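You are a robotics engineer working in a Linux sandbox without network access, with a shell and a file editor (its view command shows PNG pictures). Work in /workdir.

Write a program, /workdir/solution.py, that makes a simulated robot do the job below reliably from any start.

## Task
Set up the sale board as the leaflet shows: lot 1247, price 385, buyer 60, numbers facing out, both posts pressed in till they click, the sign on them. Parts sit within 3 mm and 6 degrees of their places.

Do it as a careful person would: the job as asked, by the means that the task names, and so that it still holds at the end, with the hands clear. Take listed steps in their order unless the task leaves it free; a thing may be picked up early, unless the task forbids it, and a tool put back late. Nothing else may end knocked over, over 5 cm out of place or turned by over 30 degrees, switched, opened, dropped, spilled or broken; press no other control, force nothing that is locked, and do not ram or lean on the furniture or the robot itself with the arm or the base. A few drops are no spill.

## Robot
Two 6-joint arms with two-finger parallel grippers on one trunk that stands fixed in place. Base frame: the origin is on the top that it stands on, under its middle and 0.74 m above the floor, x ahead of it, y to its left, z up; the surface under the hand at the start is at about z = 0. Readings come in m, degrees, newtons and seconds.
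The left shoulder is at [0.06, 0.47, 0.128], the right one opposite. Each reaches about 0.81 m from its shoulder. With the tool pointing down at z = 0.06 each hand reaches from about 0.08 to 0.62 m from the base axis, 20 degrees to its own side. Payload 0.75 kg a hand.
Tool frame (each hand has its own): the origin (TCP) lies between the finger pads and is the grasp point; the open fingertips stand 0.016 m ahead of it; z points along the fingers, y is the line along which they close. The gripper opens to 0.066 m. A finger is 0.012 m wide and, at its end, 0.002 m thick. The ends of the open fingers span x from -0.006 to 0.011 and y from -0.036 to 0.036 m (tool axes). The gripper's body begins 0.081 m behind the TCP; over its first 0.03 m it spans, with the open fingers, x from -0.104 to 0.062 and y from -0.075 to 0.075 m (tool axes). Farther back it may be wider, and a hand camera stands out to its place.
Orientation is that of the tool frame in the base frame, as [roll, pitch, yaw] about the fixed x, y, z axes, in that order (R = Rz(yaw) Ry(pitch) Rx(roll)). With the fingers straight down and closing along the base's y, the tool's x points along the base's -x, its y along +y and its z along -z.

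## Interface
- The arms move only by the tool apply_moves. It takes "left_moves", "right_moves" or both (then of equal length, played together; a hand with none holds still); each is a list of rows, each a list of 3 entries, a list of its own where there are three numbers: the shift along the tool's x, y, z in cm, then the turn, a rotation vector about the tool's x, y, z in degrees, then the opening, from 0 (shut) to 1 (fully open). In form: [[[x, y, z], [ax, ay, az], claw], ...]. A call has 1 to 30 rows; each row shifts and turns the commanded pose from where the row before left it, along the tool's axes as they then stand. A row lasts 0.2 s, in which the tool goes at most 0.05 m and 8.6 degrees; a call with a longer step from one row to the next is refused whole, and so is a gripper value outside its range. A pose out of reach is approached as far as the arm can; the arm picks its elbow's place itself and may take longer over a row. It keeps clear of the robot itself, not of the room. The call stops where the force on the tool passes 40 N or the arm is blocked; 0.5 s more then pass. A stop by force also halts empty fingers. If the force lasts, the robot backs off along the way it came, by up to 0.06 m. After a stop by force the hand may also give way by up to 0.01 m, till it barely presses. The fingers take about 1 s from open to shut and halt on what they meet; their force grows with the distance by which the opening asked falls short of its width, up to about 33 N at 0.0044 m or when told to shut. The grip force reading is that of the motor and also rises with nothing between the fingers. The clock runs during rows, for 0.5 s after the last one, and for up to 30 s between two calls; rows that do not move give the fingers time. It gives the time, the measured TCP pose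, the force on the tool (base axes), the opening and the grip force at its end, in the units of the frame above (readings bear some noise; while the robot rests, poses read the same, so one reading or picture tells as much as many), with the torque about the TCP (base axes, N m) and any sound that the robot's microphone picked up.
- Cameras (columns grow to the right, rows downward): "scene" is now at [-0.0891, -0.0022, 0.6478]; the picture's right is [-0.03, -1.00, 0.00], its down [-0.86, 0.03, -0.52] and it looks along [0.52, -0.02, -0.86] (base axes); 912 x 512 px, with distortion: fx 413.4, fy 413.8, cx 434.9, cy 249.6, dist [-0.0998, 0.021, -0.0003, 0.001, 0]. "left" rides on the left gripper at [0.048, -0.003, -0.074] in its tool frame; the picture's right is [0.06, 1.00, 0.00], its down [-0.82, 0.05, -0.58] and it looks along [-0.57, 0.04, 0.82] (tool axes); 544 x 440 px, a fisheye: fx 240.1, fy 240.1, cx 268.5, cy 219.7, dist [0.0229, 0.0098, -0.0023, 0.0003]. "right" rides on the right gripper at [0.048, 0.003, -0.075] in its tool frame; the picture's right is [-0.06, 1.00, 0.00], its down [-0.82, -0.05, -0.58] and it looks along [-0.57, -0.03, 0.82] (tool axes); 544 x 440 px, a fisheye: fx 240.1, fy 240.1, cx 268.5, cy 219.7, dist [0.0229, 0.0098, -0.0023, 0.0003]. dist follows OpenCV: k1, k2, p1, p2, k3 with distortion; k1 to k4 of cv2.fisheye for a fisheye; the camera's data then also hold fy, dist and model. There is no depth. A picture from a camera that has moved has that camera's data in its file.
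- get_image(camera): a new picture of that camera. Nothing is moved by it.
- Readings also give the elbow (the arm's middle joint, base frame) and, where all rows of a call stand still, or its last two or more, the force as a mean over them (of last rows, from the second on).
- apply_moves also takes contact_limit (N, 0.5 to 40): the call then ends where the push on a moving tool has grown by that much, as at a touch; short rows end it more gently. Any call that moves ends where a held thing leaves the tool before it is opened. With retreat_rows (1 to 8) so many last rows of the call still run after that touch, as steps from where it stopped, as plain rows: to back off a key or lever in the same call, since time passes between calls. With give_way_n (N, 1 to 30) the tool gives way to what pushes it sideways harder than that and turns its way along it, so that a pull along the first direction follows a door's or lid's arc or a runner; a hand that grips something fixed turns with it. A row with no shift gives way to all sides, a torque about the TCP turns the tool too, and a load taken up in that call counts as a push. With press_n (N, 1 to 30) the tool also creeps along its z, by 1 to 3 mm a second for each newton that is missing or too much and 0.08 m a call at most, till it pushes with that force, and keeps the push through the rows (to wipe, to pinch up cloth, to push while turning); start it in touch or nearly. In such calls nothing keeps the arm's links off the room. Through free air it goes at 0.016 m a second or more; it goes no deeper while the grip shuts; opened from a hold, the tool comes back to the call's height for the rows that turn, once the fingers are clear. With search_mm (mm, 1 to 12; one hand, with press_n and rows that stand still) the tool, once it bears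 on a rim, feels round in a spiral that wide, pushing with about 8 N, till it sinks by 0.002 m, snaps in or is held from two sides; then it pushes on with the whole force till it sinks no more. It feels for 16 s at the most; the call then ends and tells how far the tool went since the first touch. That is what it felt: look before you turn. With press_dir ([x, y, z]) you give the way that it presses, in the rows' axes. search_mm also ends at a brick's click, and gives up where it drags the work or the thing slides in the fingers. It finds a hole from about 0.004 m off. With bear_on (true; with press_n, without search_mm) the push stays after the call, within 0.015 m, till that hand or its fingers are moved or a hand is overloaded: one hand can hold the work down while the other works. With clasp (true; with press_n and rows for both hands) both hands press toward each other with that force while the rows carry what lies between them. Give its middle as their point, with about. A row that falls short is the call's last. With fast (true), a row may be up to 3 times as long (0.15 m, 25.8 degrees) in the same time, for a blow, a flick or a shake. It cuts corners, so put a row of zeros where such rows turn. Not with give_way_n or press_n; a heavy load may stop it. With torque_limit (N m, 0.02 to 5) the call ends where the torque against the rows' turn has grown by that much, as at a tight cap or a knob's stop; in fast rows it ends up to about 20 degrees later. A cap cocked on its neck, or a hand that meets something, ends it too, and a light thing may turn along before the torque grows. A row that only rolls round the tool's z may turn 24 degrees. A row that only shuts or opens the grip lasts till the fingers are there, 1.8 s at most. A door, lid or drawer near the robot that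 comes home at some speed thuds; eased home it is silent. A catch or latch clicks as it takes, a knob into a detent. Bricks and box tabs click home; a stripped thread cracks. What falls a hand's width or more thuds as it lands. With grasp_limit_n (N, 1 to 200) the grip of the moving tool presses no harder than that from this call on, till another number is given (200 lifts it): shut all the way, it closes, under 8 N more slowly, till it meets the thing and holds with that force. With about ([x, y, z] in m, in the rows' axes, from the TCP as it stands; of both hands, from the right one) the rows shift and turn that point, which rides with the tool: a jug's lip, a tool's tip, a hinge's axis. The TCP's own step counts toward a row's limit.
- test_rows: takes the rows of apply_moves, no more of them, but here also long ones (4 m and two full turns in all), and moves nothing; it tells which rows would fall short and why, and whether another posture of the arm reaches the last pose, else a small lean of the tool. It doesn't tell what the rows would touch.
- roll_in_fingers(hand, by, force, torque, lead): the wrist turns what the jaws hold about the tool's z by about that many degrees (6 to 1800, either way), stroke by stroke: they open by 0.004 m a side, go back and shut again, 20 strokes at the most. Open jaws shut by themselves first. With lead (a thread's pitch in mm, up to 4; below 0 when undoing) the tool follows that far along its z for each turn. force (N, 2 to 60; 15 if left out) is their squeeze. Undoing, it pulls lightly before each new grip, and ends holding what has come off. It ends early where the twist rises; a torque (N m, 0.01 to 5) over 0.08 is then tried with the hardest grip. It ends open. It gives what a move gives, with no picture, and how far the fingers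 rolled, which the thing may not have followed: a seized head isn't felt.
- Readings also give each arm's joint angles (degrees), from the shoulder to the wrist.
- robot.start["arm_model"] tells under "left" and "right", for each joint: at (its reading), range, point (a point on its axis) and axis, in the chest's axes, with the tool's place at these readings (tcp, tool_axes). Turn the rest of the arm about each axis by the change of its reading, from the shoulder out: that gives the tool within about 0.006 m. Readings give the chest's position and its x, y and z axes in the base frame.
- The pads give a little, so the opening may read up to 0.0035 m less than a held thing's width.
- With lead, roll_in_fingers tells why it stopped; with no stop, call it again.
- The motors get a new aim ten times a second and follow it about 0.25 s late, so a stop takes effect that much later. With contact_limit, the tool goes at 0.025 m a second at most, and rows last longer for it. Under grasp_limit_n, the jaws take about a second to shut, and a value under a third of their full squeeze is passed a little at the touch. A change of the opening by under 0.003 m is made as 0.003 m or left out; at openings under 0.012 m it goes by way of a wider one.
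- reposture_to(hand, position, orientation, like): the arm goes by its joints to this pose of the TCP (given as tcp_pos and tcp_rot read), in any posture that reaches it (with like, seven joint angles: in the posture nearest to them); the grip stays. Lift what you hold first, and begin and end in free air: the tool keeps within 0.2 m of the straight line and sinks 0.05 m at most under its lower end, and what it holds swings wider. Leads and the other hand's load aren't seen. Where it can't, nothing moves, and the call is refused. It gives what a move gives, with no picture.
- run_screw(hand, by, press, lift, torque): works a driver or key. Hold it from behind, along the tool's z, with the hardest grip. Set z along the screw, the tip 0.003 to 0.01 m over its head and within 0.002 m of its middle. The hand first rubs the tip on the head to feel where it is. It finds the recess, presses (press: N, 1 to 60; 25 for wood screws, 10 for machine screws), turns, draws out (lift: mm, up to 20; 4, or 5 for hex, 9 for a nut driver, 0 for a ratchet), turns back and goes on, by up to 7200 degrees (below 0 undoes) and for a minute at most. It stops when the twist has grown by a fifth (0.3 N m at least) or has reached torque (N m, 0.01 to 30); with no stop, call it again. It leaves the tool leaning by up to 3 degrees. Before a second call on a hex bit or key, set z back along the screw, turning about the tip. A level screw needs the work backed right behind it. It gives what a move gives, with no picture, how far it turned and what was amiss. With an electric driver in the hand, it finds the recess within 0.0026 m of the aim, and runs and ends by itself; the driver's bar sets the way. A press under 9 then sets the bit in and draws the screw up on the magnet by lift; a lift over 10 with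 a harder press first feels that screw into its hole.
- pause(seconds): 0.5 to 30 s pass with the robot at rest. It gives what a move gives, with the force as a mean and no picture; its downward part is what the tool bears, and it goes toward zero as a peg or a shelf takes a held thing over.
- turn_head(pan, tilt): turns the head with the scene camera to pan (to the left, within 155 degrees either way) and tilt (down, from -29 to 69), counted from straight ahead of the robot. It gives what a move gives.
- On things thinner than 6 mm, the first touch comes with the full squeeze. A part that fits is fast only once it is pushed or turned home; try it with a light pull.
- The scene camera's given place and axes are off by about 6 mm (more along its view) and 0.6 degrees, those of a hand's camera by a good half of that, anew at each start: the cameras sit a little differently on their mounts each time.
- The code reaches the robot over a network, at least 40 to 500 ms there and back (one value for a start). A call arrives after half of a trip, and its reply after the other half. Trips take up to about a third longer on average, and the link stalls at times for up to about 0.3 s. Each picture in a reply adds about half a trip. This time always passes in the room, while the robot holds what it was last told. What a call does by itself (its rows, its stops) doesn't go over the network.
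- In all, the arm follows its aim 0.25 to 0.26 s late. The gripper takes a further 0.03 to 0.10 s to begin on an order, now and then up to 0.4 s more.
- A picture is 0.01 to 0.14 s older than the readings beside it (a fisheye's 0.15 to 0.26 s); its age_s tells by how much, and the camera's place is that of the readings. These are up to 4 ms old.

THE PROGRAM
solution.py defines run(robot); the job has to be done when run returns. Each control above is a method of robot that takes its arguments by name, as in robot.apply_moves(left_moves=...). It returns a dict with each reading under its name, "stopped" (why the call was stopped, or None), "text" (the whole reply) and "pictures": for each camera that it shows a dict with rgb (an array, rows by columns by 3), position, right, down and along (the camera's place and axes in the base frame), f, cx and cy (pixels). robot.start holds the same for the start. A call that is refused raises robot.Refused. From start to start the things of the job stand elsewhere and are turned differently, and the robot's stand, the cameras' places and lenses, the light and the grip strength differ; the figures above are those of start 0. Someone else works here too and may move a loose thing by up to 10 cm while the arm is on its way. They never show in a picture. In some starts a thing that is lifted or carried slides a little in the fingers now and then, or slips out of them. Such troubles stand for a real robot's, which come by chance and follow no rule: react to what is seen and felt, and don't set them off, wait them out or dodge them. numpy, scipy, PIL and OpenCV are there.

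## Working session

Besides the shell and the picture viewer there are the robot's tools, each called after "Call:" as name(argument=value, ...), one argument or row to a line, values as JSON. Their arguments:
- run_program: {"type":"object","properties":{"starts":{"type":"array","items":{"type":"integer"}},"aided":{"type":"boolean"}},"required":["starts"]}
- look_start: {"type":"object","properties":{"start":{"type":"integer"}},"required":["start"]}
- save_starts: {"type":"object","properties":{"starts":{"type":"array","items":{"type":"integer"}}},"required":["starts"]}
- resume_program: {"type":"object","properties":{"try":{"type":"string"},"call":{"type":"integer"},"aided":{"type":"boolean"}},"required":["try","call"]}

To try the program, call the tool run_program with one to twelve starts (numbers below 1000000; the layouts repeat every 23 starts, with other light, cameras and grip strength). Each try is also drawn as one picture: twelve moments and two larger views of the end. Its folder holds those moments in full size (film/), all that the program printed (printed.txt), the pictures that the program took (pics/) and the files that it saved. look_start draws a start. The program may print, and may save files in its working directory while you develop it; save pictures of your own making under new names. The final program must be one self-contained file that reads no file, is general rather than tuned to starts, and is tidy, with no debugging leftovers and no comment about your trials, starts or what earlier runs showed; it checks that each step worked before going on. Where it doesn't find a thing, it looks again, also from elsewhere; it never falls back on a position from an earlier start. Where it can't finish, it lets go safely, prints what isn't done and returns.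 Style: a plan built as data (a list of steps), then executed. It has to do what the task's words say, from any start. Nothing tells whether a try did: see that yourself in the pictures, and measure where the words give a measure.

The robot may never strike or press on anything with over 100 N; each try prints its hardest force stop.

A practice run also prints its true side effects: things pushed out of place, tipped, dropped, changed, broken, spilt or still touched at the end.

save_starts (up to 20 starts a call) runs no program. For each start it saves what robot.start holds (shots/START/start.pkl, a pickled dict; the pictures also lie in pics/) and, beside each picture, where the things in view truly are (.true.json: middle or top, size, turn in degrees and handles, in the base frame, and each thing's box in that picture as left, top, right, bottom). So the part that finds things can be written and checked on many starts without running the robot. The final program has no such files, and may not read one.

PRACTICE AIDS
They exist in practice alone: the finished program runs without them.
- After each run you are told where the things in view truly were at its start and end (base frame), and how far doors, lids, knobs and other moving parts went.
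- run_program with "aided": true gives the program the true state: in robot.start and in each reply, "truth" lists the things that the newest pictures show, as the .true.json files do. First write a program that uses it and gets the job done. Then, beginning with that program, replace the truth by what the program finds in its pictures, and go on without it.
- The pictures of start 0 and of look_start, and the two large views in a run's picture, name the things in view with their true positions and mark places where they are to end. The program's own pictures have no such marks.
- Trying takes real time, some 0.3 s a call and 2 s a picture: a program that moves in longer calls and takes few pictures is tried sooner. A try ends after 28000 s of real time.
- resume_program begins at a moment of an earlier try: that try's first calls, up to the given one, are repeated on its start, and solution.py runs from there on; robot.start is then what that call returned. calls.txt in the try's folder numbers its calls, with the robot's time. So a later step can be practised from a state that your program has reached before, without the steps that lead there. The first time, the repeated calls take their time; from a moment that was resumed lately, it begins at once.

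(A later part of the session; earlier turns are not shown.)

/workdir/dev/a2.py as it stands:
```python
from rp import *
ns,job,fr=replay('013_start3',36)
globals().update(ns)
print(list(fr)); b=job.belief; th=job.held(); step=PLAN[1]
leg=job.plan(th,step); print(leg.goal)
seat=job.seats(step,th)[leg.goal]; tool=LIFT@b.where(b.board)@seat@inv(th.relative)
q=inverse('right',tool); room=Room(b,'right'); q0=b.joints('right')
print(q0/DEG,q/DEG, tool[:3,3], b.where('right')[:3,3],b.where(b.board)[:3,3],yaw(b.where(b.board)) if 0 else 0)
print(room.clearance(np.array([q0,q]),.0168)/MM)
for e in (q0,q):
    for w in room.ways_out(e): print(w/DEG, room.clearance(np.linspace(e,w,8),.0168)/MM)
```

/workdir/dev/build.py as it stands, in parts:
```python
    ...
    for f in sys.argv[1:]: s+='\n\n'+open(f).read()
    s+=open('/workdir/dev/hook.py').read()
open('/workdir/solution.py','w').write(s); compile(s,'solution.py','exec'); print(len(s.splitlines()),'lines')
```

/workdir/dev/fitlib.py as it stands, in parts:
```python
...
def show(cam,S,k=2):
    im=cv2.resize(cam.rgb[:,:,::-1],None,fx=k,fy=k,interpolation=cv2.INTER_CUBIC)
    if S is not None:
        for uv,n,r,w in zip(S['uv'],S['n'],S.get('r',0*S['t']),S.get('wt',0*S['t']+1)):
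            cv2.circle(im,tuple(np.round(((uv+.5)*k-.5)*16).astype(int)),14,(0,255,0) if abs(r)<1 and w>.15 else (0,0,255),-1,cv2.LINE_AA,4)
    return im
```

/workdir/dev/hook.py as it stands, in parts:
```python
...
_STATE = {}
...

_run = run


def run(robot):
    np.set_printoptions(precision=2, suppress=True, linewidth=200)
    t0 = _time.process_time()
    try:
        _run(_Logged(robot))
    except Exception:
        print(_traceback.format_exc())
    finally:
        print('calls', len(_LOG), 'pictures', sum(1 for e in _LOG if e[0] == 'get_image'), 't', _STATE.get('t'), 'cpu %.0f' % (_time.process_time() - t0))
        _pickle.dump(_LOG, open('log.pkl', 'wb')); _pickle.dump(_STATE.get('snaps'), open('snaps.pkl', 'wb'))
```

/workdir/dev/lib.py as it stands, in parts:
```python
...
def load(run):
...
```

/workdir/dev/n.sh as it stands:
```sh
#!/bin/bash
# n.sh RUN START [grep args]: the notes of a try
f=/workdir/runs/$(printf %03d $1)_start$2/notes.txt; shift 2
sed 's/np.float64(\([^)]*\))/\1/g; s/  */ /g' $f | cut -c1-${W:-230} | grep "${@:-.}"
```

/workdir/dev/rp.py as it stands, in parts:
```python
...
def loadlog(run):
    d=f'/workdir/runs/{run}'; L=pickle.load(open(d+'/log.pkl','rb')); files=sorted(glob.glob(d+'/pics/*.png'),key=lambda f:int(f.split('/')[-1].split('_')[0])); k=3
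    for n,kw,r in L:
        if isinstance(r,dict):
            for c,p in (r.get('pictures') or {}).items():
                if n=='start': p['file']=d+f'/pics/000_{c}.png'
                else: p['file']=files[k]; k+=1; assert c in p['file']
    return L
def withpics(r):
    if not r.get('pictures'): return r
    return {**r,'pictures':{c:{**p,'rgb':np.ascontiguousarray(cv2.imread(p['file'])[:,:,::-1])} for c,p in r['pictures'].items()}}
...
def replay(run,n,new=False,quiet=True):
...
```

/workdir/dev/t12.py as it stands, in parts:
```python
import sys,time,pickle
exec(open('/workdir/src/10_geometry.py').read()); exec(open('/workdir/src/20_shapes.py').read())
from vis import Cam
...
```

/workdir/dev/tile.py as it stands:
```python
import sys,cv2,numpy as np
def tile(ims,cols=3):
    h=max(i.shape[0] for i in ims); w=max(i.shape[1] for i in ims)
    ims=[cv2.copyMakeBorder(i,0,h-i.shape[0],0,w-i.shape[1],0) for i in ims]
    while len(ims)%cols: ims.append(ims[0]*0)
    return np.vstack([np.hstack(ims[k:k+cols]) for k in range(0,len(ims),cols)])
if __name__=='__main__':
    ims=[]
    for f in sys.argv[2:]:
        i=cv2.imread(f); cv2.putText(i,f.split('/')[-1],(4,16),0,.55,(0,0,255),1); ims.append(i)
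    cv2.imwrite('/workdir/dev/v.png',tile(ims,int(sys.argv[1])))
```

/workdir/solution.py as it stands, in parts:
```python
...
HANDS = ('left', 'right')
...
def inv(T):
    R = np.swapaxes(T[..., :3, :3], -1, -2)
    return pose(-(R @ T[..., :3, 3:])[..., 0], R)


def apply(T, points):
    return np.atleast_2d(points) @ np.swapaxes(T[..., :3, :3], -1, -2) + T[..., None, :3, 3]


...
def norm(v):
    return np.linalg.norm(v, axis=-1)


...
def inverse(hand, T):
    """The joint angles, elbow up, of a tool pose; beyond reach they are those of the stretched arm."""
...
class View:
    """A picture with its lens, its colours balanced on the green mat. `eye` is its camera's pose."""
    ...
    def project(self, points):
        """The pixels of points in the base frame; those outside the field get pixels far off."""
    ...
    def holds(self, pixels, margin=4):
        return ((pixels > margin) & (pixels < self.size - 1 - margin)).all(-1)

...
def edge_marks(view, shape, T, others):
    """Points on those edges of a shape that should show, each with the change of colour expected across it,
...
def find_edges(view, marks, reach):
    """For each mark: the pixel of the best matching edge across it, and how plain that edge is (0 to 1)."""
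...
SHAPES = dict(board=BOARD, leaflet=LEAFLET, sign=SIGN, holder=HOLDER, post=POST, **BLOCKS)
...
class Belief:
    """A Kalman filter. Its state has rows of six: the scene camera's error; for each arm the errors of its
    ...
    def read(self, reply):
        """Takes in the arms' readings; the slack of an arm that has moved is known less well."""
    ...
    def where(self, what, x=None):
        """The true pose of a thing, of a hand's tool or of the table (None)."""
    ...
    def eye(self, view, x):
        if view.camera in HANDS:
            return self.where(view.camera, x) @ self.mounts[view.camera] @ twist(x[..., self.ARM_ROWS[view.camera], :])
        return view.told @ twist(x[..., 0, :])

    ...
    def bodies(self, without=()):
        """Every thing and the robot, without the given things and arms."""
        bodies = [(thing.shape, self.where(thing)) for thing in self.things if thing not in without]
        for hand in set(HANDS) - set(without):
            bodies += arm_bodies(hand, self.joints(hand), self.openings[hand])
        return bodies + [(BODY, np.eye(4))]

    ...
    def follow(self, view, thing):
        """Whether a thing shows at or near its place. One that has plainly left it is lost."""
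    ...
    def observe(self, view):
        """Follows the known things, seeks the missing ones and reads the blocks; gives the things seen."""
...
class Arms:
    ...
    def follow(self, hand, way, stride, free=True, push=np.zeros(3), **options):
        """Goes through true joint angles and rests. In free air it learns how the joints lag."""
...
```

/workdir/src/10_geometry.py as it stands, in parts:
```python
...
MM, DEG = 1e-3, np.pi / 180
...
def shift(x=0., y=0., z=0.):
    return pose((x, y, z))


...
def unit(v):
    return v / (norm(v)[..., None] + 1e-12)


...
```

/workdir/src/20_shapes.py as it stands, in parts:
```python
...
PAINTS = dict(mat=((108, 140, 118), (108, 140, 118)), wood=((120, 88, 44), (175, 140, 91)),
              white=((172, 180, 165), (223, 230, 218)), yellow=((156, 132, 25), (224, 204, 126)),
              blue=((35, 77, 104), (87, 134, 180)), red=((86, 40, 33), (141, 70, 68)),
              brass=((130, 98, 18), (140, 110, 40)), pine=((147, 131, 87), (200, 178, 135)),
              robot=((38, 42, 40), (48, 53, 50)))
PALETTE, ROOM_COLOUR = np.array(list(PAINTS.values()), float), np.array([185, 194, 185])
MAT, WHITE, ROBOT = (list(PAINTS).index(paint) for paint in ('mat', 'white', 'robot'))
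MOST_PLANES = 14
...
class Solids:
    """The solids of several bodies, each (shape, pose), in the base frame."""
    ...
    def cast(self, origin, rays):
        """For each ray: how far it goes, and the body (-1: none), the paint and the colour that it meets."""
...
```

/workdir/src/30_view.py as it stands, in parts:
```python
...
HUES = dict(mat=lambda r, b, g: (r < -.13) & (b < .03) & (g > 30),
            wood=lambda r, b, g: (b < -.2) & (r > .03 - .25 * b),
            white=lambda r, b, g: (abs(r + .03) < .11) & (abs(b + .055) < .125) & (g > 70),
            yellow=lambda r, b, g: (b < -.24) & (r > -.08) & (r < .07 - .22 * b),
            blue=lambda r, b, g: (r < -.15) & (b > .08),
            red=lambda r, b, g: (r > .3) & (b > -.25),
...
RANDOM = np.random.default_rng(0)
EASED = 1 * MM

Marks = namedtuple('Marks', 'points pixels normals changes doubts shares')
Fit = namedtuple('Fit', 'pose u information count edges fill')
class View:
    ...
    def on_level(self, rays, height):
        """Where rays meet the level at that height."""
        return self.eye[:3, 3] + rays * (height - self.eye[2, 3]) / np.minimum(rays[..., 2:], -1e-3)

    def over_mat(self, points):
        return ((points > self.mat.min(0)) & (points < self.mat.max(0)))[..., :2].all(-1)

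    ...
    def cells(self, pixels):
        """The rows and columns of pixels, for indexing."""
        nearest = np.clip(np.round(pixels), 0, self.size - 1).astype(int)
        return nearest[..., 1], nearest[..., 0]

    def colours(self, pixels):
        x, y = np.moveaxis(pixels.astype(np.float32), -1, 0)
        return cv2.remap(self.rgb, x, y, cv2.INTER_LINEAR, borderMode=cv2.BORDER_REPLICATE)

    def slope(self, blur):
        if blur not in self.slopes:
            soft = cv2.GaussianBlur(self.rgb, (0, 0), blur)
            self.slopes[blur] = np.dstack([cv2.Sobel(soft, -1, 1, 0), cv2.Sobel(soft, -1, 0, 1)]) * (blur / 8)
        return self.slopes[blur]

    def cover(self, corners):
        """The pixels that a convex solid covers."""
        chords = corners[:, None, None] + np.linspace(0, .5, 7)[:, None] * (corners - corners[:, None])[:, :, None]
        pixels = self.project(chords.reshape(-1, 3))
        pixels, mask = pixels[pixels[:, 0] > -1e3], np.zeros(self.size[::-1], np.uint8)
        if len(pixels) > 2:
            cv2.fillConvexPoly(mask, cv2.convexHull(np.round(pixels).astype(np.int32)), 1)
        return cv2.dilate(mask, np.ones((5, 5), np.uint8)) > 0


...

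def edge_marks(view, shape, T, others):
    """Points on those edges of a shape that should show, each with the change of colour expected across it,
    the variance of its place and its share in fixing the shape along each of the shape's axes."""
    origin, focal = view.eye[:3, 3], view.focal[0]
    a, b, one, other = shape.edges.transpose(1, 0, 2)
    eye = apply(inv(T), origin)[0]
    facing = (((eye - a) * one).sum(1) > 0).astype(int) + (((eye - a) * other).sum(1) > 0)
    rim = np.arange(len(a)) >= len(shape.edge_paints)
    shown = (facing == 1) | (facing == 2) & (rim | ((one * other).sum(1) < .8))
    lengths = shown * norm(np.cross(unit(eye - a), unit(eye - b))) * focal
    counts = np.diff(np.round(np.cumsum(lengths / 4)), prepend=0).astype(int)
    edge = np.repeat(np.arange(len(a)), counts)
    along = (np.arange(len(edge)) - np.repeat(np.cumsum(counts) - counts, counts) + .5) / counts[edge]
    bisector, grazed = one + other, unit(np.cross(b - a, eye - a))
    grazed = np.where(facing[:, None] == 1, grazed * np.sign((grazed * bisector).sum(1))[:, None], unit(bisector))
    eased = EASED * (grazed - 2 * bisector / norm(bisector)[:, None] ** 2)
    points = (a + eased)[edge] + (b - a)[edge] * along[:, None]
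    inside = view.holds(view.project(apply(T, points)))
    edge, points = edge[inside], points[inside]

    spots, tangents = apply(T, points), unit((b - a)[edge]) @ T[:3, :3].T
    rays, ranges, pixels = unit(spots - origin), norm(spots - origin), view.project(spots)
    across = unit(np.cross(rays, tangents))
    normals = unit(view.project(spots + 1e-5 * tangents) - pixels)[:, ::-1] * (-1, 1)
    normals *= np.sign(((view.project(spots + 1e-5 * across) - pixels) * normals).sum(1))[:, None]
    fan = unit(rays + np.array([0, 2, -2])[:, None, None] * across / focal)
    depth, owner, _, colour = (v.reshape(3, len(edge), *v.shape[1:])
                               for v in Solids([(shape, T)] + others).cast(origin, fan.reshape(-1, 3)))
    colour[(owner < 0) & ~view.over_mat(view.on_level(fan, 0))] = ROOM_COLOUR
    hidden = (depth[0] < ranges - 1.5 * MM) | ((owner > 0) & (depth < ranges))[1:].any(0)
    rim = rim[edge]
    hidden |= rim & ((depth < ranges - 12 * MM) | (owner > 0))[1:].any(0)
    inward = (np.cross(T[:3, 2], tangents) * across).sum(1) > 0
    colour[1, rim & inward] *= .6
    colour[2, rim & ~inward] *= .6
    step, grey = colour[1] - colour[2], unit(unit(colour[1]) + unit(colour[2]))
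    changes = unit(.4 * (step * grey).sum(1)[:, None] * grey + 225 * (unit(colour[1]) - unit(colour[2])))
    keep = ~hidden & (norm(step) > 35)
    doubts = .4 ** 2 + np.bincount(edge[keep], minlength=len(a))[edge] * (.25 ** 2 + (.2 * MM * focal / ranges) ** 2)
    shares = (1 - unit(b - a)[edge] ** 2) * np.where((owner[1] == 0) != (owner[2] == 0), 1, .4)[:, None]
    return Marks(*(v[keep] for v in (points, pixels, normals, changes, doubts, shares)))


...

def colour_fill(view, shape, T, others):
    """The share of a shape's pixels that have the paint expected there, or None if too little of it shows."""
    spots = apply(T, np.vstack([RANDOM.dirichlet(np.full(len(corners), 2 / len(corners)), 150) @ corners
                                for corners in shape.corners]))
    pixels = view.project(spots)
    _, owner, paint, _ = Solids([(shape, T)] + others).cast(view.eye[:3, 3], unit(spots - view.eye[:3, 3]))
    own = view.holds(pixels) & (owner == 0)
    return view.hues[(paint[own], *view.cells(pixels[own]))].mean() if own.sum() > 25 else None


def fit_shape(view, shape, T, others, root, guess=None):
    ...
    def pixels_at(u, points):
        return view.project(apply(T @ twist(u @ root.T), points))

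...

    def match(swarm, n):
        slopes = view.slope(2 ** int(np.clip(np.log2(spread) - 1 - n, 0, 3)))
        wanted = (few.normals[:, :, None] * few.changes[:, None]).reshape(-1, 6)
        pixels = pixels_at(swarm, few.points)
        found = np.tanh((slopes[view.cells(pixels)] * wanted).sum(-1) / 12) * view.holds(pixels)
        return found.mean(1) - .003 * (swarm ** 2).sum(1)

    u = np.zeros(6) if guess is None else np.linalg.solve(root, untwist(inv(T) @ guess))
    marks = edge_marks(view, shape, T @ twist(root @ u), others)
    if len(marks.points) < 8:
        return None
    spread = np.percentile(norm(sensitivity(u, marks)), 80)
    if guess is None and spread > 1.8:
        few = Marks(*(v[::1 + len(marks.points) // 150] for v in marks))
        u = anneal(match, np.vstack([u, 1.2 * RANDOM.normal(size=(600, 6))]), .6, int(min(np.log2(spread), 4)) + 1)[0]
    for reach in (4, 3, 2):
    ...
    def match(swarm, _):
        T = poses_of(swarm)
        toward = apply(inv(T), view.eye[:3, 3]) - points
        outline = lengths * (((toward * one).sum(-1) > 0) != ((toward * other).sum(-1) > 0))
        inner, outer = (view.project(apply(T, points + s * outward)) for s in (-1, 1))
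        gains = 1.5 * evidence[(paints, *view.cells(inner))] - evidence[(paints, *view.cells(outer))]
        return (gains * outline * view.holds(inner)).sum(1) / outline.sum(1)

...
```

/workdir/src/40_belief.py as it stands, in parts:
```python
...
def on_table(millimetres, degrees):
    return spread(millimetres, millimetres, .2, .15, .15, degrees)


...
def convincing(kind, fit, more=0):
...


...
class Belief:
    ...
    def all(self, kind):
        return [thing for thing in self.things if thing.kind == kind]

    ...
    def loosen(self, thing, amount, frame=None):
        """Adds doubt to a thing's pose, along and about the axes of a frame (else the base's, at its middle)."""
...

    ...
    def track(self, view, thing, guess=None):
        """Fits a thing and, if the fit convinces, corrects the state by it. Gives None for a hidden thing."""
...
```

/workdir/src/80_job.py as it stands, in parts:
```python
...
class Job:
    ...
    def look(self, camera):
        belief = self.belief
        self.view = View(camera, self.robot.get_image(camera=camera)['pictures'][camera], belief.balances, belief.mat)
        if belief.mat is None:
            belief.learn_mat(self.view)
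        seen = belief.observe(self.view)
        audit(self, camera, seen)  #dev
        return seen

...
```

```bash
cd /workdir && python - <<'E'
def sub(f,a,b):
    s=open(f).read(); assert s.count(a)==1,(f,a,s.count(a)); open(f,'w').write(s.replace(a,b))
sub('dev/hook.py','''_run = run
''','''def dump_belief(b):
    import copy
    d = copy.deepcopy({k: v for k, v in b.__dict__.items() if k not in ('stock', 'board', 'leaflet')})
    d['stock'] = [{k: (v.row if isinstance(v, Thing) else copy.deepcopy(v)) for k, v in t.__dict__.items() if k not in ('shape', 'fit')} for t in b.stock]
    return d


def before_look(job, camera):
    _STATE['job'] = job
    _STATE.setdefault('beliefs', {})[_STATE['n']] = dump_belief(job.belief)


_run = run
''')
sub('dev/hook.py',"_pickle.dump(_STATE.get('snaps'), open('snaps.pkl', 'wb'))","_pickle.dump(_STATE.get('snaps'), open('snaps.pkl', 'wb'))\n        import gzip\n        _pickle.dump(_STATE.get('beliefs'), gzip.open('beliefs.pkl.gz', 'wb', 1))")
sub('src/80_job.py',"        seen = belief.observe(self.view)\n","        before_look(self, camera)  #dev\n        seen = belief.observe(self.view)\n")
open('dev/lib.py','a').write('''def before_look(*a): pass
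import gzip,copy,rp
_C={}
def beliefs(run):
    if run not in _C:
        _C.clear(); _C[run]=pickle.load(gzip.open(f'/workdir/runs/{run}/beliefs.pkl.gz')),rp.loadlog(run)
    return _C[run]
def state(run,n):
    """belief before the look of call n, and its view"""
    B,L=beliefs(run); d=copy.deepcopy(B[n]); b=Belief(rp.withpics(L[0][2])) if '_blank' not in globals() else copy.deepcopy(_blank)
    if '_blank' not in globals(): globals()['_blank']=copy.deepcopy(b)
    for t,e in zip(b.stock,d.pop('stock')):
        t.__dict__.update(e); t.shape=SHAPES[t.kind]
        if isinstance(t.parent,int): t.parent=b.stock[t.parent-9]
    b.__dict__.update(d); c=L[n][1]['camera']; v=View(c,rp.withpics(L[n][2])['pictures'][c],b.balances,b.mat)
    if c in HANDS: b.angles[c]=inverse(c,v.told@inv(b.mounts[c]))
    v.eye=b.eye(v,b.x)
    return b,v
def crop(v,b,t,T=None,size=360,label=''):
    T=b.where(t) if T is None else T
    m=edge_marks(v,t.shape,T,b.bodies([t])); px=v.project(apply(T,t.shape.outline)); px=px[v.holds(px,0)]
    if len(px)==0: return np.zeros((size,size,3),np.uint8)
    c=(px.min(0)+px.max(0))/2; r=(px.max(0)-px.min(0)).max()/2+14; k=size/2/r
    M=np.array([[k,0,size/2-k*c[0]],[0,k,size/2-k*c[1]]]); im=cv2.warpAffine(np.clip(v.rgb[:,:,::-1],0,255).astype(np.uint8),M,(size,size),flags=cv2.INTER_CUBIC)
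    if len(m.points):
        f,p=find_edges(v,m,2); good=(p>.15)&(norm(f-m.pixels)<1.3)
        for uv,g in zip(m.pixels,good): cv2.circle(im,tuple(np.round((M@[*uv,1])*16).astype(int)),22,(0,255,0) if g else (0,0,255),-1,cv2.LINE_AA,4)
    cv2.putText(im,label,(3,13),0,.45,(255,0,255),1); return im
''')
open('dev/mkb.py','w').write('''from rp import *
import gzip,re
run=sys.argv[1]; L=loadlog(run); ns={'__name__':'sol'}
src=open(f'/workdir/runs/{run}/solution.py').read(); hook=open('/workdir/dev/hook.py').read()
src=src[:src.index('# ================= development hook')].replace("        seen = belief.observe(self.view)\\n","        before_look(self, camera)\\n        seen = belief.observe(self.view)\\n")+hook
exec(src,ns); rob=Rob(L,10**6); ns['note']=ns['print']=lambda *a:None; B={}
ns['before_look']=lambda job,c:B.__setitem__(rob.i,ns['dump_belief'](job.belief)); ns['_STATE']['n']=0
try: ns['_run'](rob)
except Stop: pass
pickle.dump(B,gzip.open(f'/workdir/runs/{run}/beliefs.pkl.gz','wb',1)); print(run,len(B),rob.i)
''')
open('dev/ov.py','w').write('''"""ov.py RUN:call:row ... : before / after the fit"""
from lib import *
ims=[]
for a in sys.argv[1:]:
    run,n,row=a.split(':'); r,s=run.split('_'); run='%03d_start%s'%(int(r),s); b,v=state(run,int(n)); t=b.stock[int(row)-9]
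    for o in b.things:
        if o.row<t.row and (o is not b.leaflet or v.camera=='scene'): b.follow(v,o)
    fit,H,root=b.fit(v,t.shape,lambda x:b.where(t,x),b.bodies([t]))
    ims+=[crop(v,b,t,label=a)]
    ims+=[crop(v,b,t,fit.pose,label='n%d e%.2f f%.2f u%.0f'%(fit.count,fit.edges,fit.fill,fit.u@fit.u))] if fit else [ims[-1]*0]
cv2.imwrite('/workdir/dev/v.png',tile(ims,4))
''')
E
cd dev; export OMP_NUM_THREADS=1 OPENBLAS_NUM_THREADS=1; (python mkb.py 014_start0 & python mkb.py 014_start3; python mkb.py 014_start7; wait); W=170 ./n.sh 14 3 -B3 TROUBLE | head -8; python ov.py 14_0:14:16 14_0:21:16 14_7:47:16 14_7:47:15 14_7:119:21 14_7:111:21; ls -la ../runs/014_start7/beliefs.pkl.gz
```

```text
014_start3 68 177
014_start0 73 188
014_start7 57 147
[146 t=314.7] plan 1.5 [(0, 'l', 480, 0.1), (1, 'l', 480, 1.5)]
[149 t=323.6] miss left white 18 [(49, 0.59, 0.26, 0), (49, 0.66, 0.21, 0)]
[149 t=323.6] miss left yellow 19 [(93, 0.24, 0.93, 1), (76, 0.34, 0.92, 0)]
[149 t=323.6] TROUBLE the yellow does not show where it should
--
[153 t=336.0] miss left white 18 [(47, 0.6, 0.2, 0), (47, 0.55, 0.23, 0)]
[153 t=336.0] lost white 18
[153 t=336.0] miss left yellow 19 [(88, 0.54, 0.95, 1), (97, 0.45, 0.91, 0)]
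-rw-r--r-- 1 agent agent 8780099 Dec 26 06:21 ../runs/014_start7/beliefs.pkl.gz
```

View /workdir/dev/v.png

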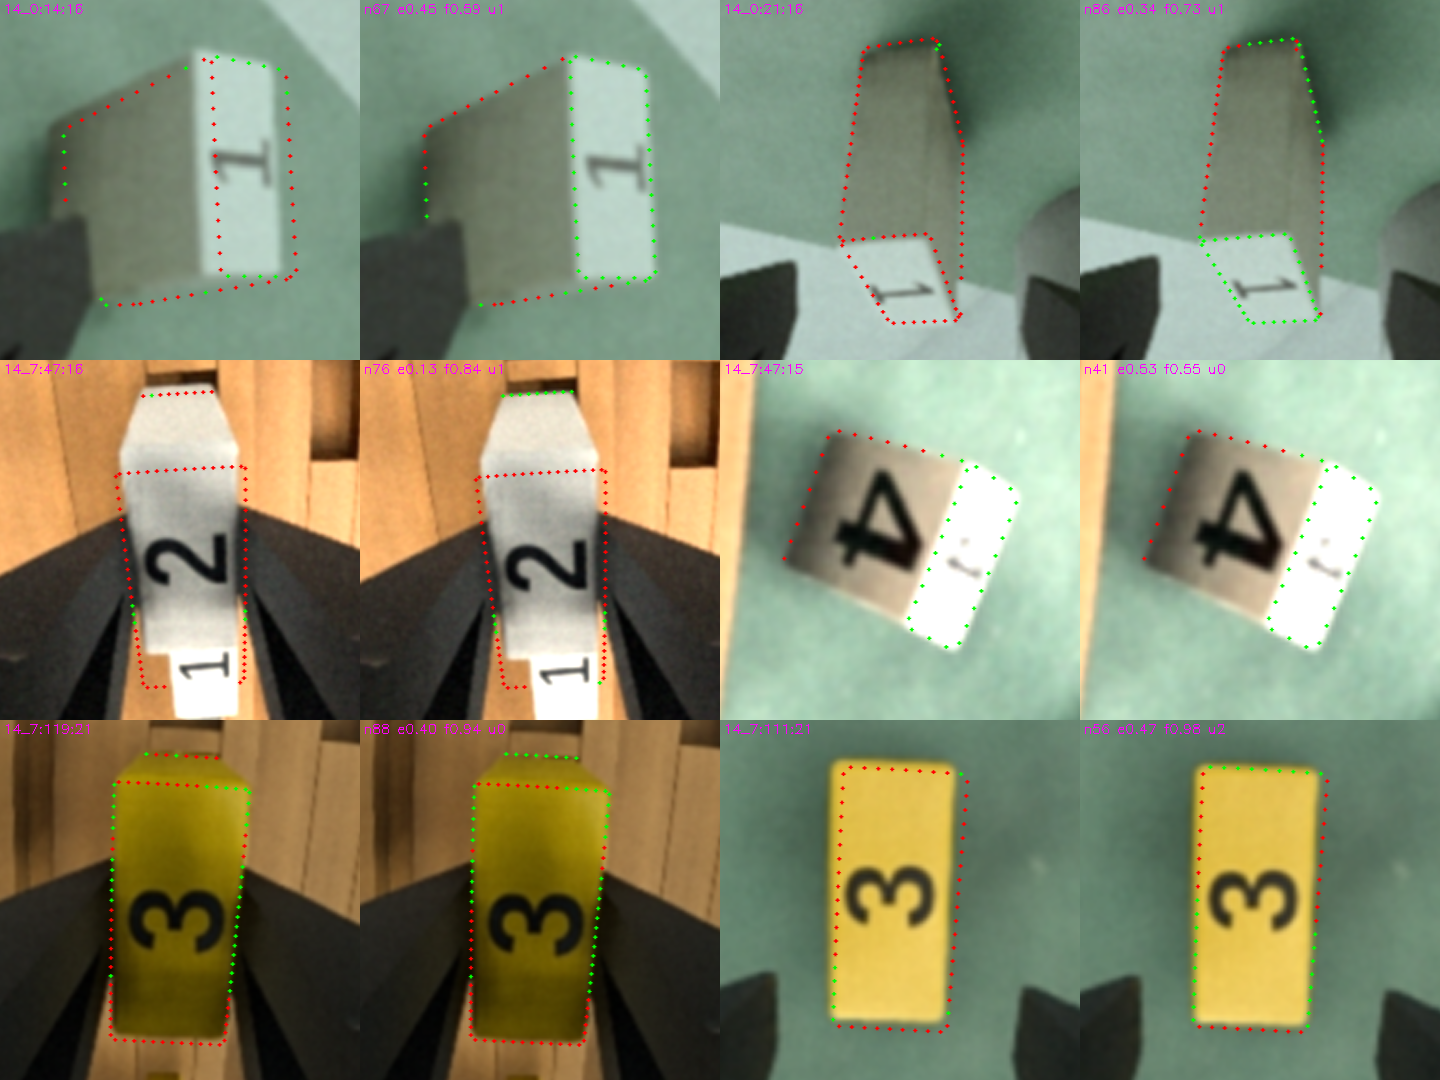

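```bash
cd /workdir
cat > dev/ev.py <<'E'
"""ev.py TAG RUN...: fits every known thing in every recorded look (with the prior as it was) and a displaced control"""
from lib import *
import multiprocessing as mp
def one(a):
    run,n=a; b,v=state(run,n); out=[]
    if b.mat is None: return out
    for t in b.things:
        if t is b.leaflet and v.camera!='scene': continue
        P=b.P.copy(); f=f1=b.track(v,t)
        if f is None: continue
        ok=1 if convincing(t.kind,f) else 0
        if not ok:
            t0=t.relative.copy(); ok=2*bool(b.follow(v,t)); f=t.fit or f
            if not t.found: ok=-1
        neg=None
        if ok>0 and t.parent not in HANDS and t is not b.board:
            rel,P=t.relative.copy(),b.P.copy(); a=RANDOM.uniform(0,7); t.relative=shift(.045*np.cos(a),.045*np.sin(a))@rel; b.loosen(t,on_table(7,.6/norm(t.shape.high)))
            g=b.fit(v,t.shape,lambda x:b.where(t,x),b.bodies([t]))[0]; t.relative,b.P=rel,P
            if g and g.count>=14 and norm((g.pose-b.where(t))[:3,3])>.008: neg=(g.count,g.edges,g.fill,convincing(t.kind,g))
        out.append((run,n,v.camera,t.kind,t.row,'hand' if t.parent in HANDS else t.parent.kind if t.parent else 'lost' if ok<0 else 'mat',ok,f.count,f.edges,f.fill,f.u@f.u,neg))
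    return out
if __name__=='__main__':
    runs=['%03d_start%s'%(int(a.split('_')[0]),a.split('_')[1]) for a in sys.argv[2:]]
    jobs=[(r,n) for r in runs for n in beliefs(r)[0]]; t0=time.time()
    with mp.Pool(2) as p: R=sum(p.map(one,jobs,chunksize=20),[])
    pickle.dump(R,open(f'/tmp/ev_{sys.argv[1]}.pkl','wb')); print('%.0f s'%(time.time()-t0))
    for key in sorted({(r[3],r[5],r[2]=='scene') for r in R}):
        S=[r for r in R if (r[3],r[5],r[2]=='scene')==key]; N=[r[-1] for r in S if r[-1]]
        print('%-7s %-6s %-5s n%4d wider%3d fail%3d'%(key[0],key[1],'scene' if key[2] else '',len(S),sum(r[6]==2 for r in S),sum(r[6]<=0 for r in S)),'edges',np.percentile([r[8] for r in S],(2,10,50)),'fill',np.percentile([r[9] for r in S],(2,10,50)),'neg %d/%d'%(sum(x[3] for x in N),len(N)), np.percentile([x[1] for x in N],(50,95)) if N else '')
E
cd dev; export OMP_NUM_THREADS=1 OPENBLAS_NUM_THREADS=1; python ev.py old 14_0 14_3 14_7
```

```text
39 s
blue    mat          n  45 wider  0 fail  0 edges [0.72 0.74 0.94] fill [0.63 0.67 0.77] neg 0/32 [0.14 0.37]
blue    mat    scene n  74 wider  0 fail  0 edges [0.88 0.91 1.  ] fill [0.7  0.74 0.81] neg 0/61 [0.18 0.31]
board   lost   scene n   1 wider  0 fail  1 edges [0.09 0.09 0.09] fill [0.4 0.4 0.4] neg 0/0 
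board   mat          n  93 wider  0 fail  0 edges [0.65 0.88 0.98] fill [0.76 0.89 0.97] neg 0/0 
board   mat    scene n  36 wider  0 fail  0 edges [0.91 0.93 0.95] fill [0.89 0.91 0.94] neg 0/0 
holder  mat          n  20 wider  1 fail  0 edges [0.87 0.87 1.  ] fill [0.93 0.95 0.98] neg 0/19 [0.33 0.47]
holder  mat    scene n  37 wider  0 fail  0 edges [0.94 0.94 0.94] fill [0.98 0.98 0.99] neg 0/35 [0.23 0.37]
leaflet mat    scene n  35 wider  0 fail  0 edges [0.57 0.59 0.72] fill [0.64 0.67 0.76] neg 4/33 [0.18 0.69]
post    holder       n  17 wider  0 fail  0 edges [0.52 0.57 0.87] fill [0.63 0.83 0.98] neg 4/12 [0.37 0.82]
post    holder scene n  74 wider  0 fail  0 edges [0.59 0.71 1.  ] fill [0.81 0.87 0.97] neg 22/66 [0.39 0.92]
sign    mat          n  33 wider  1 fail  0 edges [0.78 0.88 1.  ] fill [0.28 0.38 0.59] neg 8/28 [0.31 1.  ]
sign    mat    scene n  37 wider  0 fail  0 edges [0.9  0.93 0.94] fill [0.42 0.48 0.59] neg 0/35 [0.19 0.35]
white   board        n  64 wider  2 fail  7 edges [0.58 0.64 1.  ] fill [0.23 0.48 0.91] neg 0/35 [0.14 0.41]
white   board  scene n  84 wider  0 fail  0 edges [0.75 0.8  0.9 ] fill [0.82 0.84 0.95] neg 24/70 [0.37 1.  ]
white   hand         n  27 wider  2 fail  2 edges [0.29 0.59 0.83] fill [0.82 0.87 0.91] neg 0/0 
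white   lost         n  16 wider  0 fail 16 edges [0.25 0.31 0.45] fill [0.2  0.21 0.64] neg 0/0 
white   mat          n 138 wider  1 fail 40 edges [0.37 0.46 0.88] fill [0.44 0.58 0.93] neg 4/86 [0.21 0.53]
white   mat    scene n  48 wider  1 fail  1 edges [0.82 0.88 1.  ] fill [0.85 0.95 0.99] neg 3/45 [0.23 0.62]
yellow  board        n   9 wider  0 fail  0 edges [0.91 0.94 1.  ] fill [0.95 0.96 0.97] neg 1/7 [0.34 0.52]
yellow  board  scene n   9 wider  0 fail  0 edges [1. 1. 1.] fill [0.9  0.91 0.98] neg 0/4 [0.15 0.5 ]
yellow  hand         n  20 wider  0 fail 15 edges [0.1  0.18 0.37] fill [0.65 0.8  0.95] neg 0/0 
yellow  hand   scene n   7 wider  0 fail  0 edges [0.95 0.95 1.  ] fill [0.88 0.89 0.96] neg 0/0 
yellow  mat          n 126 wider  2 fail  0 edges [0.67 0.82 0.96] fill [0.74 0.96 0.99] neg 0/80 [0.13 0.4 ]
yellow  mat    scene n 125 wider  0 fail  0 edges [0.83 0.87 0.93] fill [0.99 0.99 1.  ] neg 1/105 [0.16 0.4 ]
```

```bash
cd /workdir && cat > dev/ed.py <<'E'
def sub(f,a,b):
    f='/workdir/src/'+f if '/' not in f else f
    s=open(f).read(); assert s.count(a)==1,(f,a[:60],s.count(a)); open(f,'w').write(s.replace(a,b))
def between(f,a,z,b):
    """replaces from a up to (not including) z"""
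    f='/workdir/src/'+f if '/' not in f else f
    s=open(f).read(); assert s.count(a)==1,(f,a[:60],s.count(a)); i=s.index(a); j=s.index(z,i+1) if z else len(s); open(f,'w').write(s[:i]+b+s[j:])
E
cp -r src /tmp/src_ctx4a; cd dev; python - <<'E'
from ed import *
f='30_view.py'
sub(f,"Marks = namedtuple('Marks', 'points pixels normals changes doubts shares')","Marks = namedtuple('Marks', 'points pixels normals tints shades doubts shares')")
between(f,"    def slope(self, blur):","    def cover(",'''    def slope(self, blur):
        """The slopes, along the columns and the rows, of the blurred picture's tint and of its shade."""
        if blur not in self.slopes:
            soft = cv2.GaussianBlur(self.rgb, (0, 0), blur)
            soft = np.dstack([unit(soft), np.log(norm(soft) + 20)])
            self.slopes[blur] = np.stack([cv2.Sobel(soft, -1, 1, 0), cv2.Sobel(soft, -1, 0, 1)], 2) * (blur / 3.2)
        return self.slopes[blur]

''')
between(f,"def edge_marks(","def colour_fill(",'''def edge_marks(view, shape, T, others):
    """Points on those edges of a shape that should show. Each has the change of tint expected across it, the
    weights of a rise and of a fall in shade, the variance of its place and its share in fixing each axis."""
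    origin, focal = view.eye[:3, 3], view.focal[0]
    a, b, one, other = shape.edges.transpose(1, 0, 2)
    eye = apply(inv(T), origin)[0]
    facing = (((eye - a) * one).sum(1) > 0).astype(int) + (((eye - a) * other).sum(1) > 0)
    rim = np.arange(len(a)) >= len(shape.edge_paints)
    shown = (facing == 1) | (facing == 2) & (rim | ((one * other).sum(1) < .8))
    lengths = shown * norm(np.cross(unit(eye - a), unit(eye - b))) * focal
    counts = np.diff(np.round(np.cumsum(lengths / 4)), prepend=0).astype(int)
    edge = np.repeat(np.arange(len(a)), counts)
    along = (np.arange(len(edge)) - np.repeat(np.cumsum(counts) - counts, counts) + .5) / counts[edge]
    bisector, grazed = one + other, unit(np.cross(b - a, eye - a))
    grazed = np.where(facing[:, None] == 1, grazed * np.sign((grazed * bisector).sum(1))[:, None], unit(bisector))
    eased = EASED * (grazed - 2 * bisector / norm(bisector)[:, None] ** 2)
    points = (a + eased)[edge] + (b - a)[edge] * along[:, None]
    inside = view.holds(view.project(apply(T, points)))
    edge, points = edge[inside], points[inside]

    spots, tangents = apply(T, points), unit((b - a)[edge]) @ T[:3, :3].T
    rays, ranges, pixels = unit(spots - origin), norm(spots - origin), view.project(spots)
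    across = unit(np.cross(rays, tangents))
    normals = unit(view.project(spots + 1e-5 * tangents) - pixels)[:, ::-1] * (-1, 1)
    normals *= np.sign(((view.project(spots + 1e-5 * across) - pixels) * normals).sum(1))[:, None]
    fan = unit(rays + np.array([0, 2, -2])[:, None, None] * across / focal)
    fan[0] = unit(apply(T, points + (.1 * MM * bisector - eased)[edge]) - origin)
    depth, owner, paint, colour = (v.reshape(3, len(edge), *v.shape[1:])
                                   for v in Solids([(shape, T)] + others).cast(origin, fan.reshape(-1, 3)))
    beyond = (owner < 0) & ~view.over_mat(view.on_level(fan, 0))
    paint[beyond], colour[beyond] = WHITE, ROOM_COLOUR
    hidden = (depth[0] < ranges - 1.5 * MM) | ((owner > 0) & (depth < ranges))[1:].any(0)
    rim = rim[edge]
    hidden |= rim & ((depth < ranges - 12 * MM) | (owner > 0))[1:].any(0)
    inward = (np.cross(T[:3, 2], tangents) * across).sum(1) > 0
    colour[1, rim & inward] *= .6
    colour[2, rim & ~inward] *= .6
    tints = TINTS[paint[1]] - TINTS[paint[2]]
    tints *= norm(tints)[:, None] > .05
    contrary = np.where((paint[1:] == WOOD).all(0), 0, .7)
    shades = np.where((norm(colour[1]) > norm(colour[2]))[:, None], np.c_[1 + 0 * contrary, contrary],
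                      np.c_[contrary, 1 + 0 * contrary])
    keep = ~hidden & (tints.any(1) | (norm(colour[1] - colour[2]) > 35))
    doubts = .4 ** 2 + np.bincount(edge[keep], minlength=len(a))[edge] * (.25 ** 2 + (.2 * MM * focal / ranges) ** 2)
    shares = (1 - unit(b - a)[edge] ** 2) * np.where((owner[1] == 0) != (owner[2] == 0), 1, .4)[:, None]
    return Marks(*(v[keep] for v in (points, pixels, normals, tints, shades, doubts, shares)))


def find_edges(view, marks, reach):
    """For each mark: the pixel of the best matching edge across it, and how plain that edge is (0 to 1).
    Where the tint should change, a change of shade counts only together with it."""
    steps = np.arange(-reach - 2, reach + 2.1, .5)
    across = marks.pixels[:, None] + steps[:, None] * marks.normals[:, None]
    tangents = marks.normals[:, None, ::-1] * (-1, 1)
    profile = sum(view.colours(across + s * tangents) for s in (-1.3, 0, 1.3)) / 3
    shade, tint = norm(profile), (unit(profile) * unit(marks.tints)[:, None]).sum(2)
    wanted = norm(marks.tints)[:, None]
    support = np.where(wanted > 0, np.clip((tint[:, 6:] - tint[:, :-6]) / (.3 * wanted + 1e-9), 0, 1), 1)
    rise, turning = (shade[:, 4:-2] - shade[:, 2:-4]), (tint[:, 4:-2] - tint[:, 2:-4]) * shade[:, 3:-3]
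    slope = 1.2 * turning + .8 * support * np.maximum(rise * marks.shades[:, :1], -rise * marks.shades[:, 1:])
    before, here, after, steps = slope[:, :-2], slope[:, 1:-1], slope[:, 2:], steps[4:-4]
    worth = ((here >= before) & (here > after)) * np.clip(here, 0, 25) * np.exp(-.5 * (steps / (.8 * reach)) ** 2)
    best = np.arange(len(worth)), worth.argmax(1)
    bow = np.minimum(before[best] - 2 * here[best] + after[best], -1e-6)
    offsets = steps[best[1]] + .25 * np.clip((before[best] - after[best]) / bow, -1, 1)
    return marks.pixels + offsets[:, None] * marks.normals, np.clip((here[best] - 2) / 10, 0, 1) * (worth[best] > 0)


''')
between(f,"    def match(swarm, n):\n        slopes","    u = np.zeros(6) if guess",'''    def match(swarm, n):
        pixels = pixels_at(swarm, few.points)
        slopes = view.slope(2 ** int(np.clip(np.log2(spread) - 1 - n, 0, 3)))[view.cells(pixels)]
        steps = np.einsum('snac,na->snc', slopes, few.normals)
        tinted = np.tanh(1.5 * (steps[..., :3] * few.tints).sum(-1) / (norm(few.tints) ** 2 + 1e-9))
        shaded = np.tanh(3 * np.maximum(steps[..., 3] * few.shades[:, 0], -steps[..., 3] * few.shades[:, 1]))
        found = np.where(few.tints.any(1), tinted * (.7 + .3 * shaded), .6 * shaded)
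        return (found * view.holds(pixels)).mean(1) - .003 * (swarm ** 2).sum(1)

''')
sub('20_shapes.py',"MAT, WHITE, ROBOT = (list(PAINTS).index(paint) for paint in ('mat', 'white', 'robot'))","TINTS = unit(PALETTE.mean(1))\nMAT, WOOD, WHITE = (list(PAINTS).index(paint) for paint in ('mat', 'wood', 'white'))")
E
grep -n ROBOT ../src/*.py; export OMP_NUM_THREADS=1 OPENBLAS_NUM_THREADS=1; python ev.py new 14_0 14_3 14_7
```

```text
48 s
blue    mat          n  46 wider  0 fail  0 edges [0.74 0.86 0.95] fill [0.62 0.65 0.78] neg 1/38 [0.2  0.52]
blue    mat    scene n  74 wider  0 fail  0 edges [0.93 0.94 1.  ] fill [0.72 0.74 0.82] neg 0/68 [0.24 0.37]
board   lost   scene n   1 wider  0 fail  1 edges [0.07 0.07 0.07] fill [0.35 0.35 0.35] neg 0/0 
board   mat          n  94 wider  1 fail  0 edges [0.84 0.93 0.99] fill [0.78 0.9  0.98] neg 0/0 
board   mat    scene n  36 wider  0 fail  0 edges [0.91 0.94 0.96] fill [0.89 0.91 0.94] neg 0/0 
holder  mat          n  22 wider  0 fail  0 edges [0.84 0.85 0.95] fill [0.94 0.95 0.98] neg 0/20 [0.18 0.4 ]
holder  mat    scene n  37 wider  0 fail  0 edges [0.94 0.94 0.95] fill [0.96 0.97 0.99] neg 0/35 [0.28 0.49]
leaflet mat    scene n  35 wider  0 fail  0 edges [0.53 0.55 0.89] fill [0.67 0.67 0.75] neg 3/33 [0.19 0.47]
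post    holder       n  17 wider  0 fail  0 edges [0.59 0.71 0.86] fill [0.62 0.82 0.99] neg 7/12 [0.59 0.89]
post    holder scene n  74 wider  0 fail  0 edges [0.59 0.74 1.  ] fill [0.82 0.87 0.98] neg 30/69 [0.31 0.88]
sign    mat          n  33 wider  1 fail  0 edges [0.81 0.88 1.  ] fill [0.3  0.39 0.62] neg 9/26 [0.4 1. ]
sign    mat    scene n  37 wider  0 fail  0 edges [0.9  0.94 1.  ] fill [0.43 0.47 0.57] neg 0/35 [0.23 0.41]
white   board        n  66 wider  2 fail  6 edges [0.67 0.88 1.  ] fill [0.29 0.52 0.95] neg 2/42 [0.13 0.65]
white   board  scene n  84 wider  0 fail  0 edges [0.83 0.84 0.92] fill [0.8  0.83 0.94] neg 27/79 [0.38 1.  ]
white   hand         n  27 wider  4 fail  0 edges [0.76 0.82 0.9 ] fill [0.85 0.88 0.91] neg 0/0 
white   lost         n   6 wider  0 fail  6 edges [0.87 0.88 0.93] fill [0.18 0.2  0.25] neg 0/0 
white   lost   scene n   1 wider  0 fail  1 edges [0.33 0.33 0.33] fill [0.25 0.25 0.25] neg 0/0 
white   mat          n 148 wider  4 fail  6 edges [0.8  0.86 0.96] fill [0.37 0.56 0.91] neg 1/121 [0.12 0.37]
white   mat    scene n  47 wider  1 fail  0 edges [0.83 0.88 0.94] fill [0.94 0.96 0.99] neg 3/37 [0.16 0.59]
yellow  board        n   9 wider  0 fail  0 edges [0.82 0.96 1.  ] fill [0.95 0.96 0.96] neg 0/7 [0.08 0.6 ]
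yellow  board  scene n   9 wider  0 fail  0 edges [1. 1. 1.] fill [0.92 0.92 0.98] neg 0/2 [0.39 0.39]
yellow  hand         n  20 wider  4 fail  0 edges [0.63 0.69 0.82] fill [0.93 0.94 0.97] neg 0/0 
yellow  hand   scene n   7 wider  0 fail  0 edges [0.95 0.95 1.  ] fill [0.89 0.9  0.91] neg 0/0 
yellow  mat          n 128 wider  3 fail  0 edges [0.58 0.81 0.96] fill [0.76 0.95 0.99] neg 3/95 [0.21 0.47]
yellow  mat    scene n 125 wider  0 fail  0 edges [0.83 0.87 0.97] fill [0.99 0.99 1.  ] neg 1/109 [0.26 0.53]
```

```bash
cd /workdir/dev && cat > hs.py <<'E'
from lib import *
import multiprocessing as mp
def one(a):
    run,n=a; b,v=state(run,n); out=[]
    if b.mat is None: return out
    for t in b.things:
        if t is b.leaflet: continue
        f=b.track(v,t)
        if f is None or f.edges<.75 or f.count<30: continue
        T=f.pose; sh=t.shape
        spots=apply(T,np.vstack([RANDOM.dirichlet(np.full(len(c),3/len(c)),40)@c for c in sh.corners])); px=v.project(spots)
        _,o,p,_=Solids([(sh,T)]+b.bodies([t])).cast(v.eye[:3,3],unit(spots-v.eye[:3,3])); own=v.holds(px)&(o==0)
        out+=[(pp,*c) for pp,c in zip(p[own],v.rgb[v.cells(px[own])])]
    px=RANDOM.uniform(0,1,(40,2))*v.size; r=v.rays(px); _,o,p,_=Solids(b.bodies()).cast(v.eye[:3,3],r); ok=(o<0)&v.over_mat(v.on_level(r,0))&(norm(px-v.centre)<230)
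    return out+[(0,*c) for c in v.rgb[v.cells(px[ok])]]
if __name__=='__main__':
    runs=['%03d_start%s'%(int(a.split('_')[0]),a.split('_')[1]) for a in sys.argv[1:]]
    with mp.Pool(2) as p: R=np.array(sum(p.map(one,[(r,n) for r in runs for n in beliefs(r)[0]],chunksize=20),[]))
    ims=[]; k=230
    for i,name in enumerate(list(PAINTS)[:8]):
        c=R[R[:,0]==i,1:]; r,bb=np.log(c[:,0]/c[:,1]),np.log(c[:,2]/c[:,1]); 
        Y,X=np.indices((400,330)); gr,gb=(X-150)/k,(110-Y)/k
        im=np.full((400,330,3),255,np.uint8); im[HUES[name](gr,gb,np.full(gr.shape,120))]=(215,255,215)
        for g in np.arange(-1.2,.81,.2): im[:,np.clip(int(150+g*k),0,329)]=200; im[np.clip(int(110-g*k),0,399)]=200
        im[110]=im[:,150]=90
        for a,d,cc in list(zip(r,bb,c))[::1+len(c)//5000]: cv2.circle(im,(int(150+a*k),int(np.clip(110-d*k,0,399))),0,(0,0,255) if cc[1]<70 else (120,0,0),-1)
        cv2.putText(im,name+' %.2f'%HUES[name](r,bb,c[:,1]).mean(),(3,14),0,.5,(0,0,0),1); ims.append(im)
    cv2.imwrite('v.png',tile(ims,4))
E
export OMP_NUM_THREADS=1 OPENBLAS_NUM_THREADS=1; python hs.py 14_0 14_3 14_7
```

```text
(no output)
```

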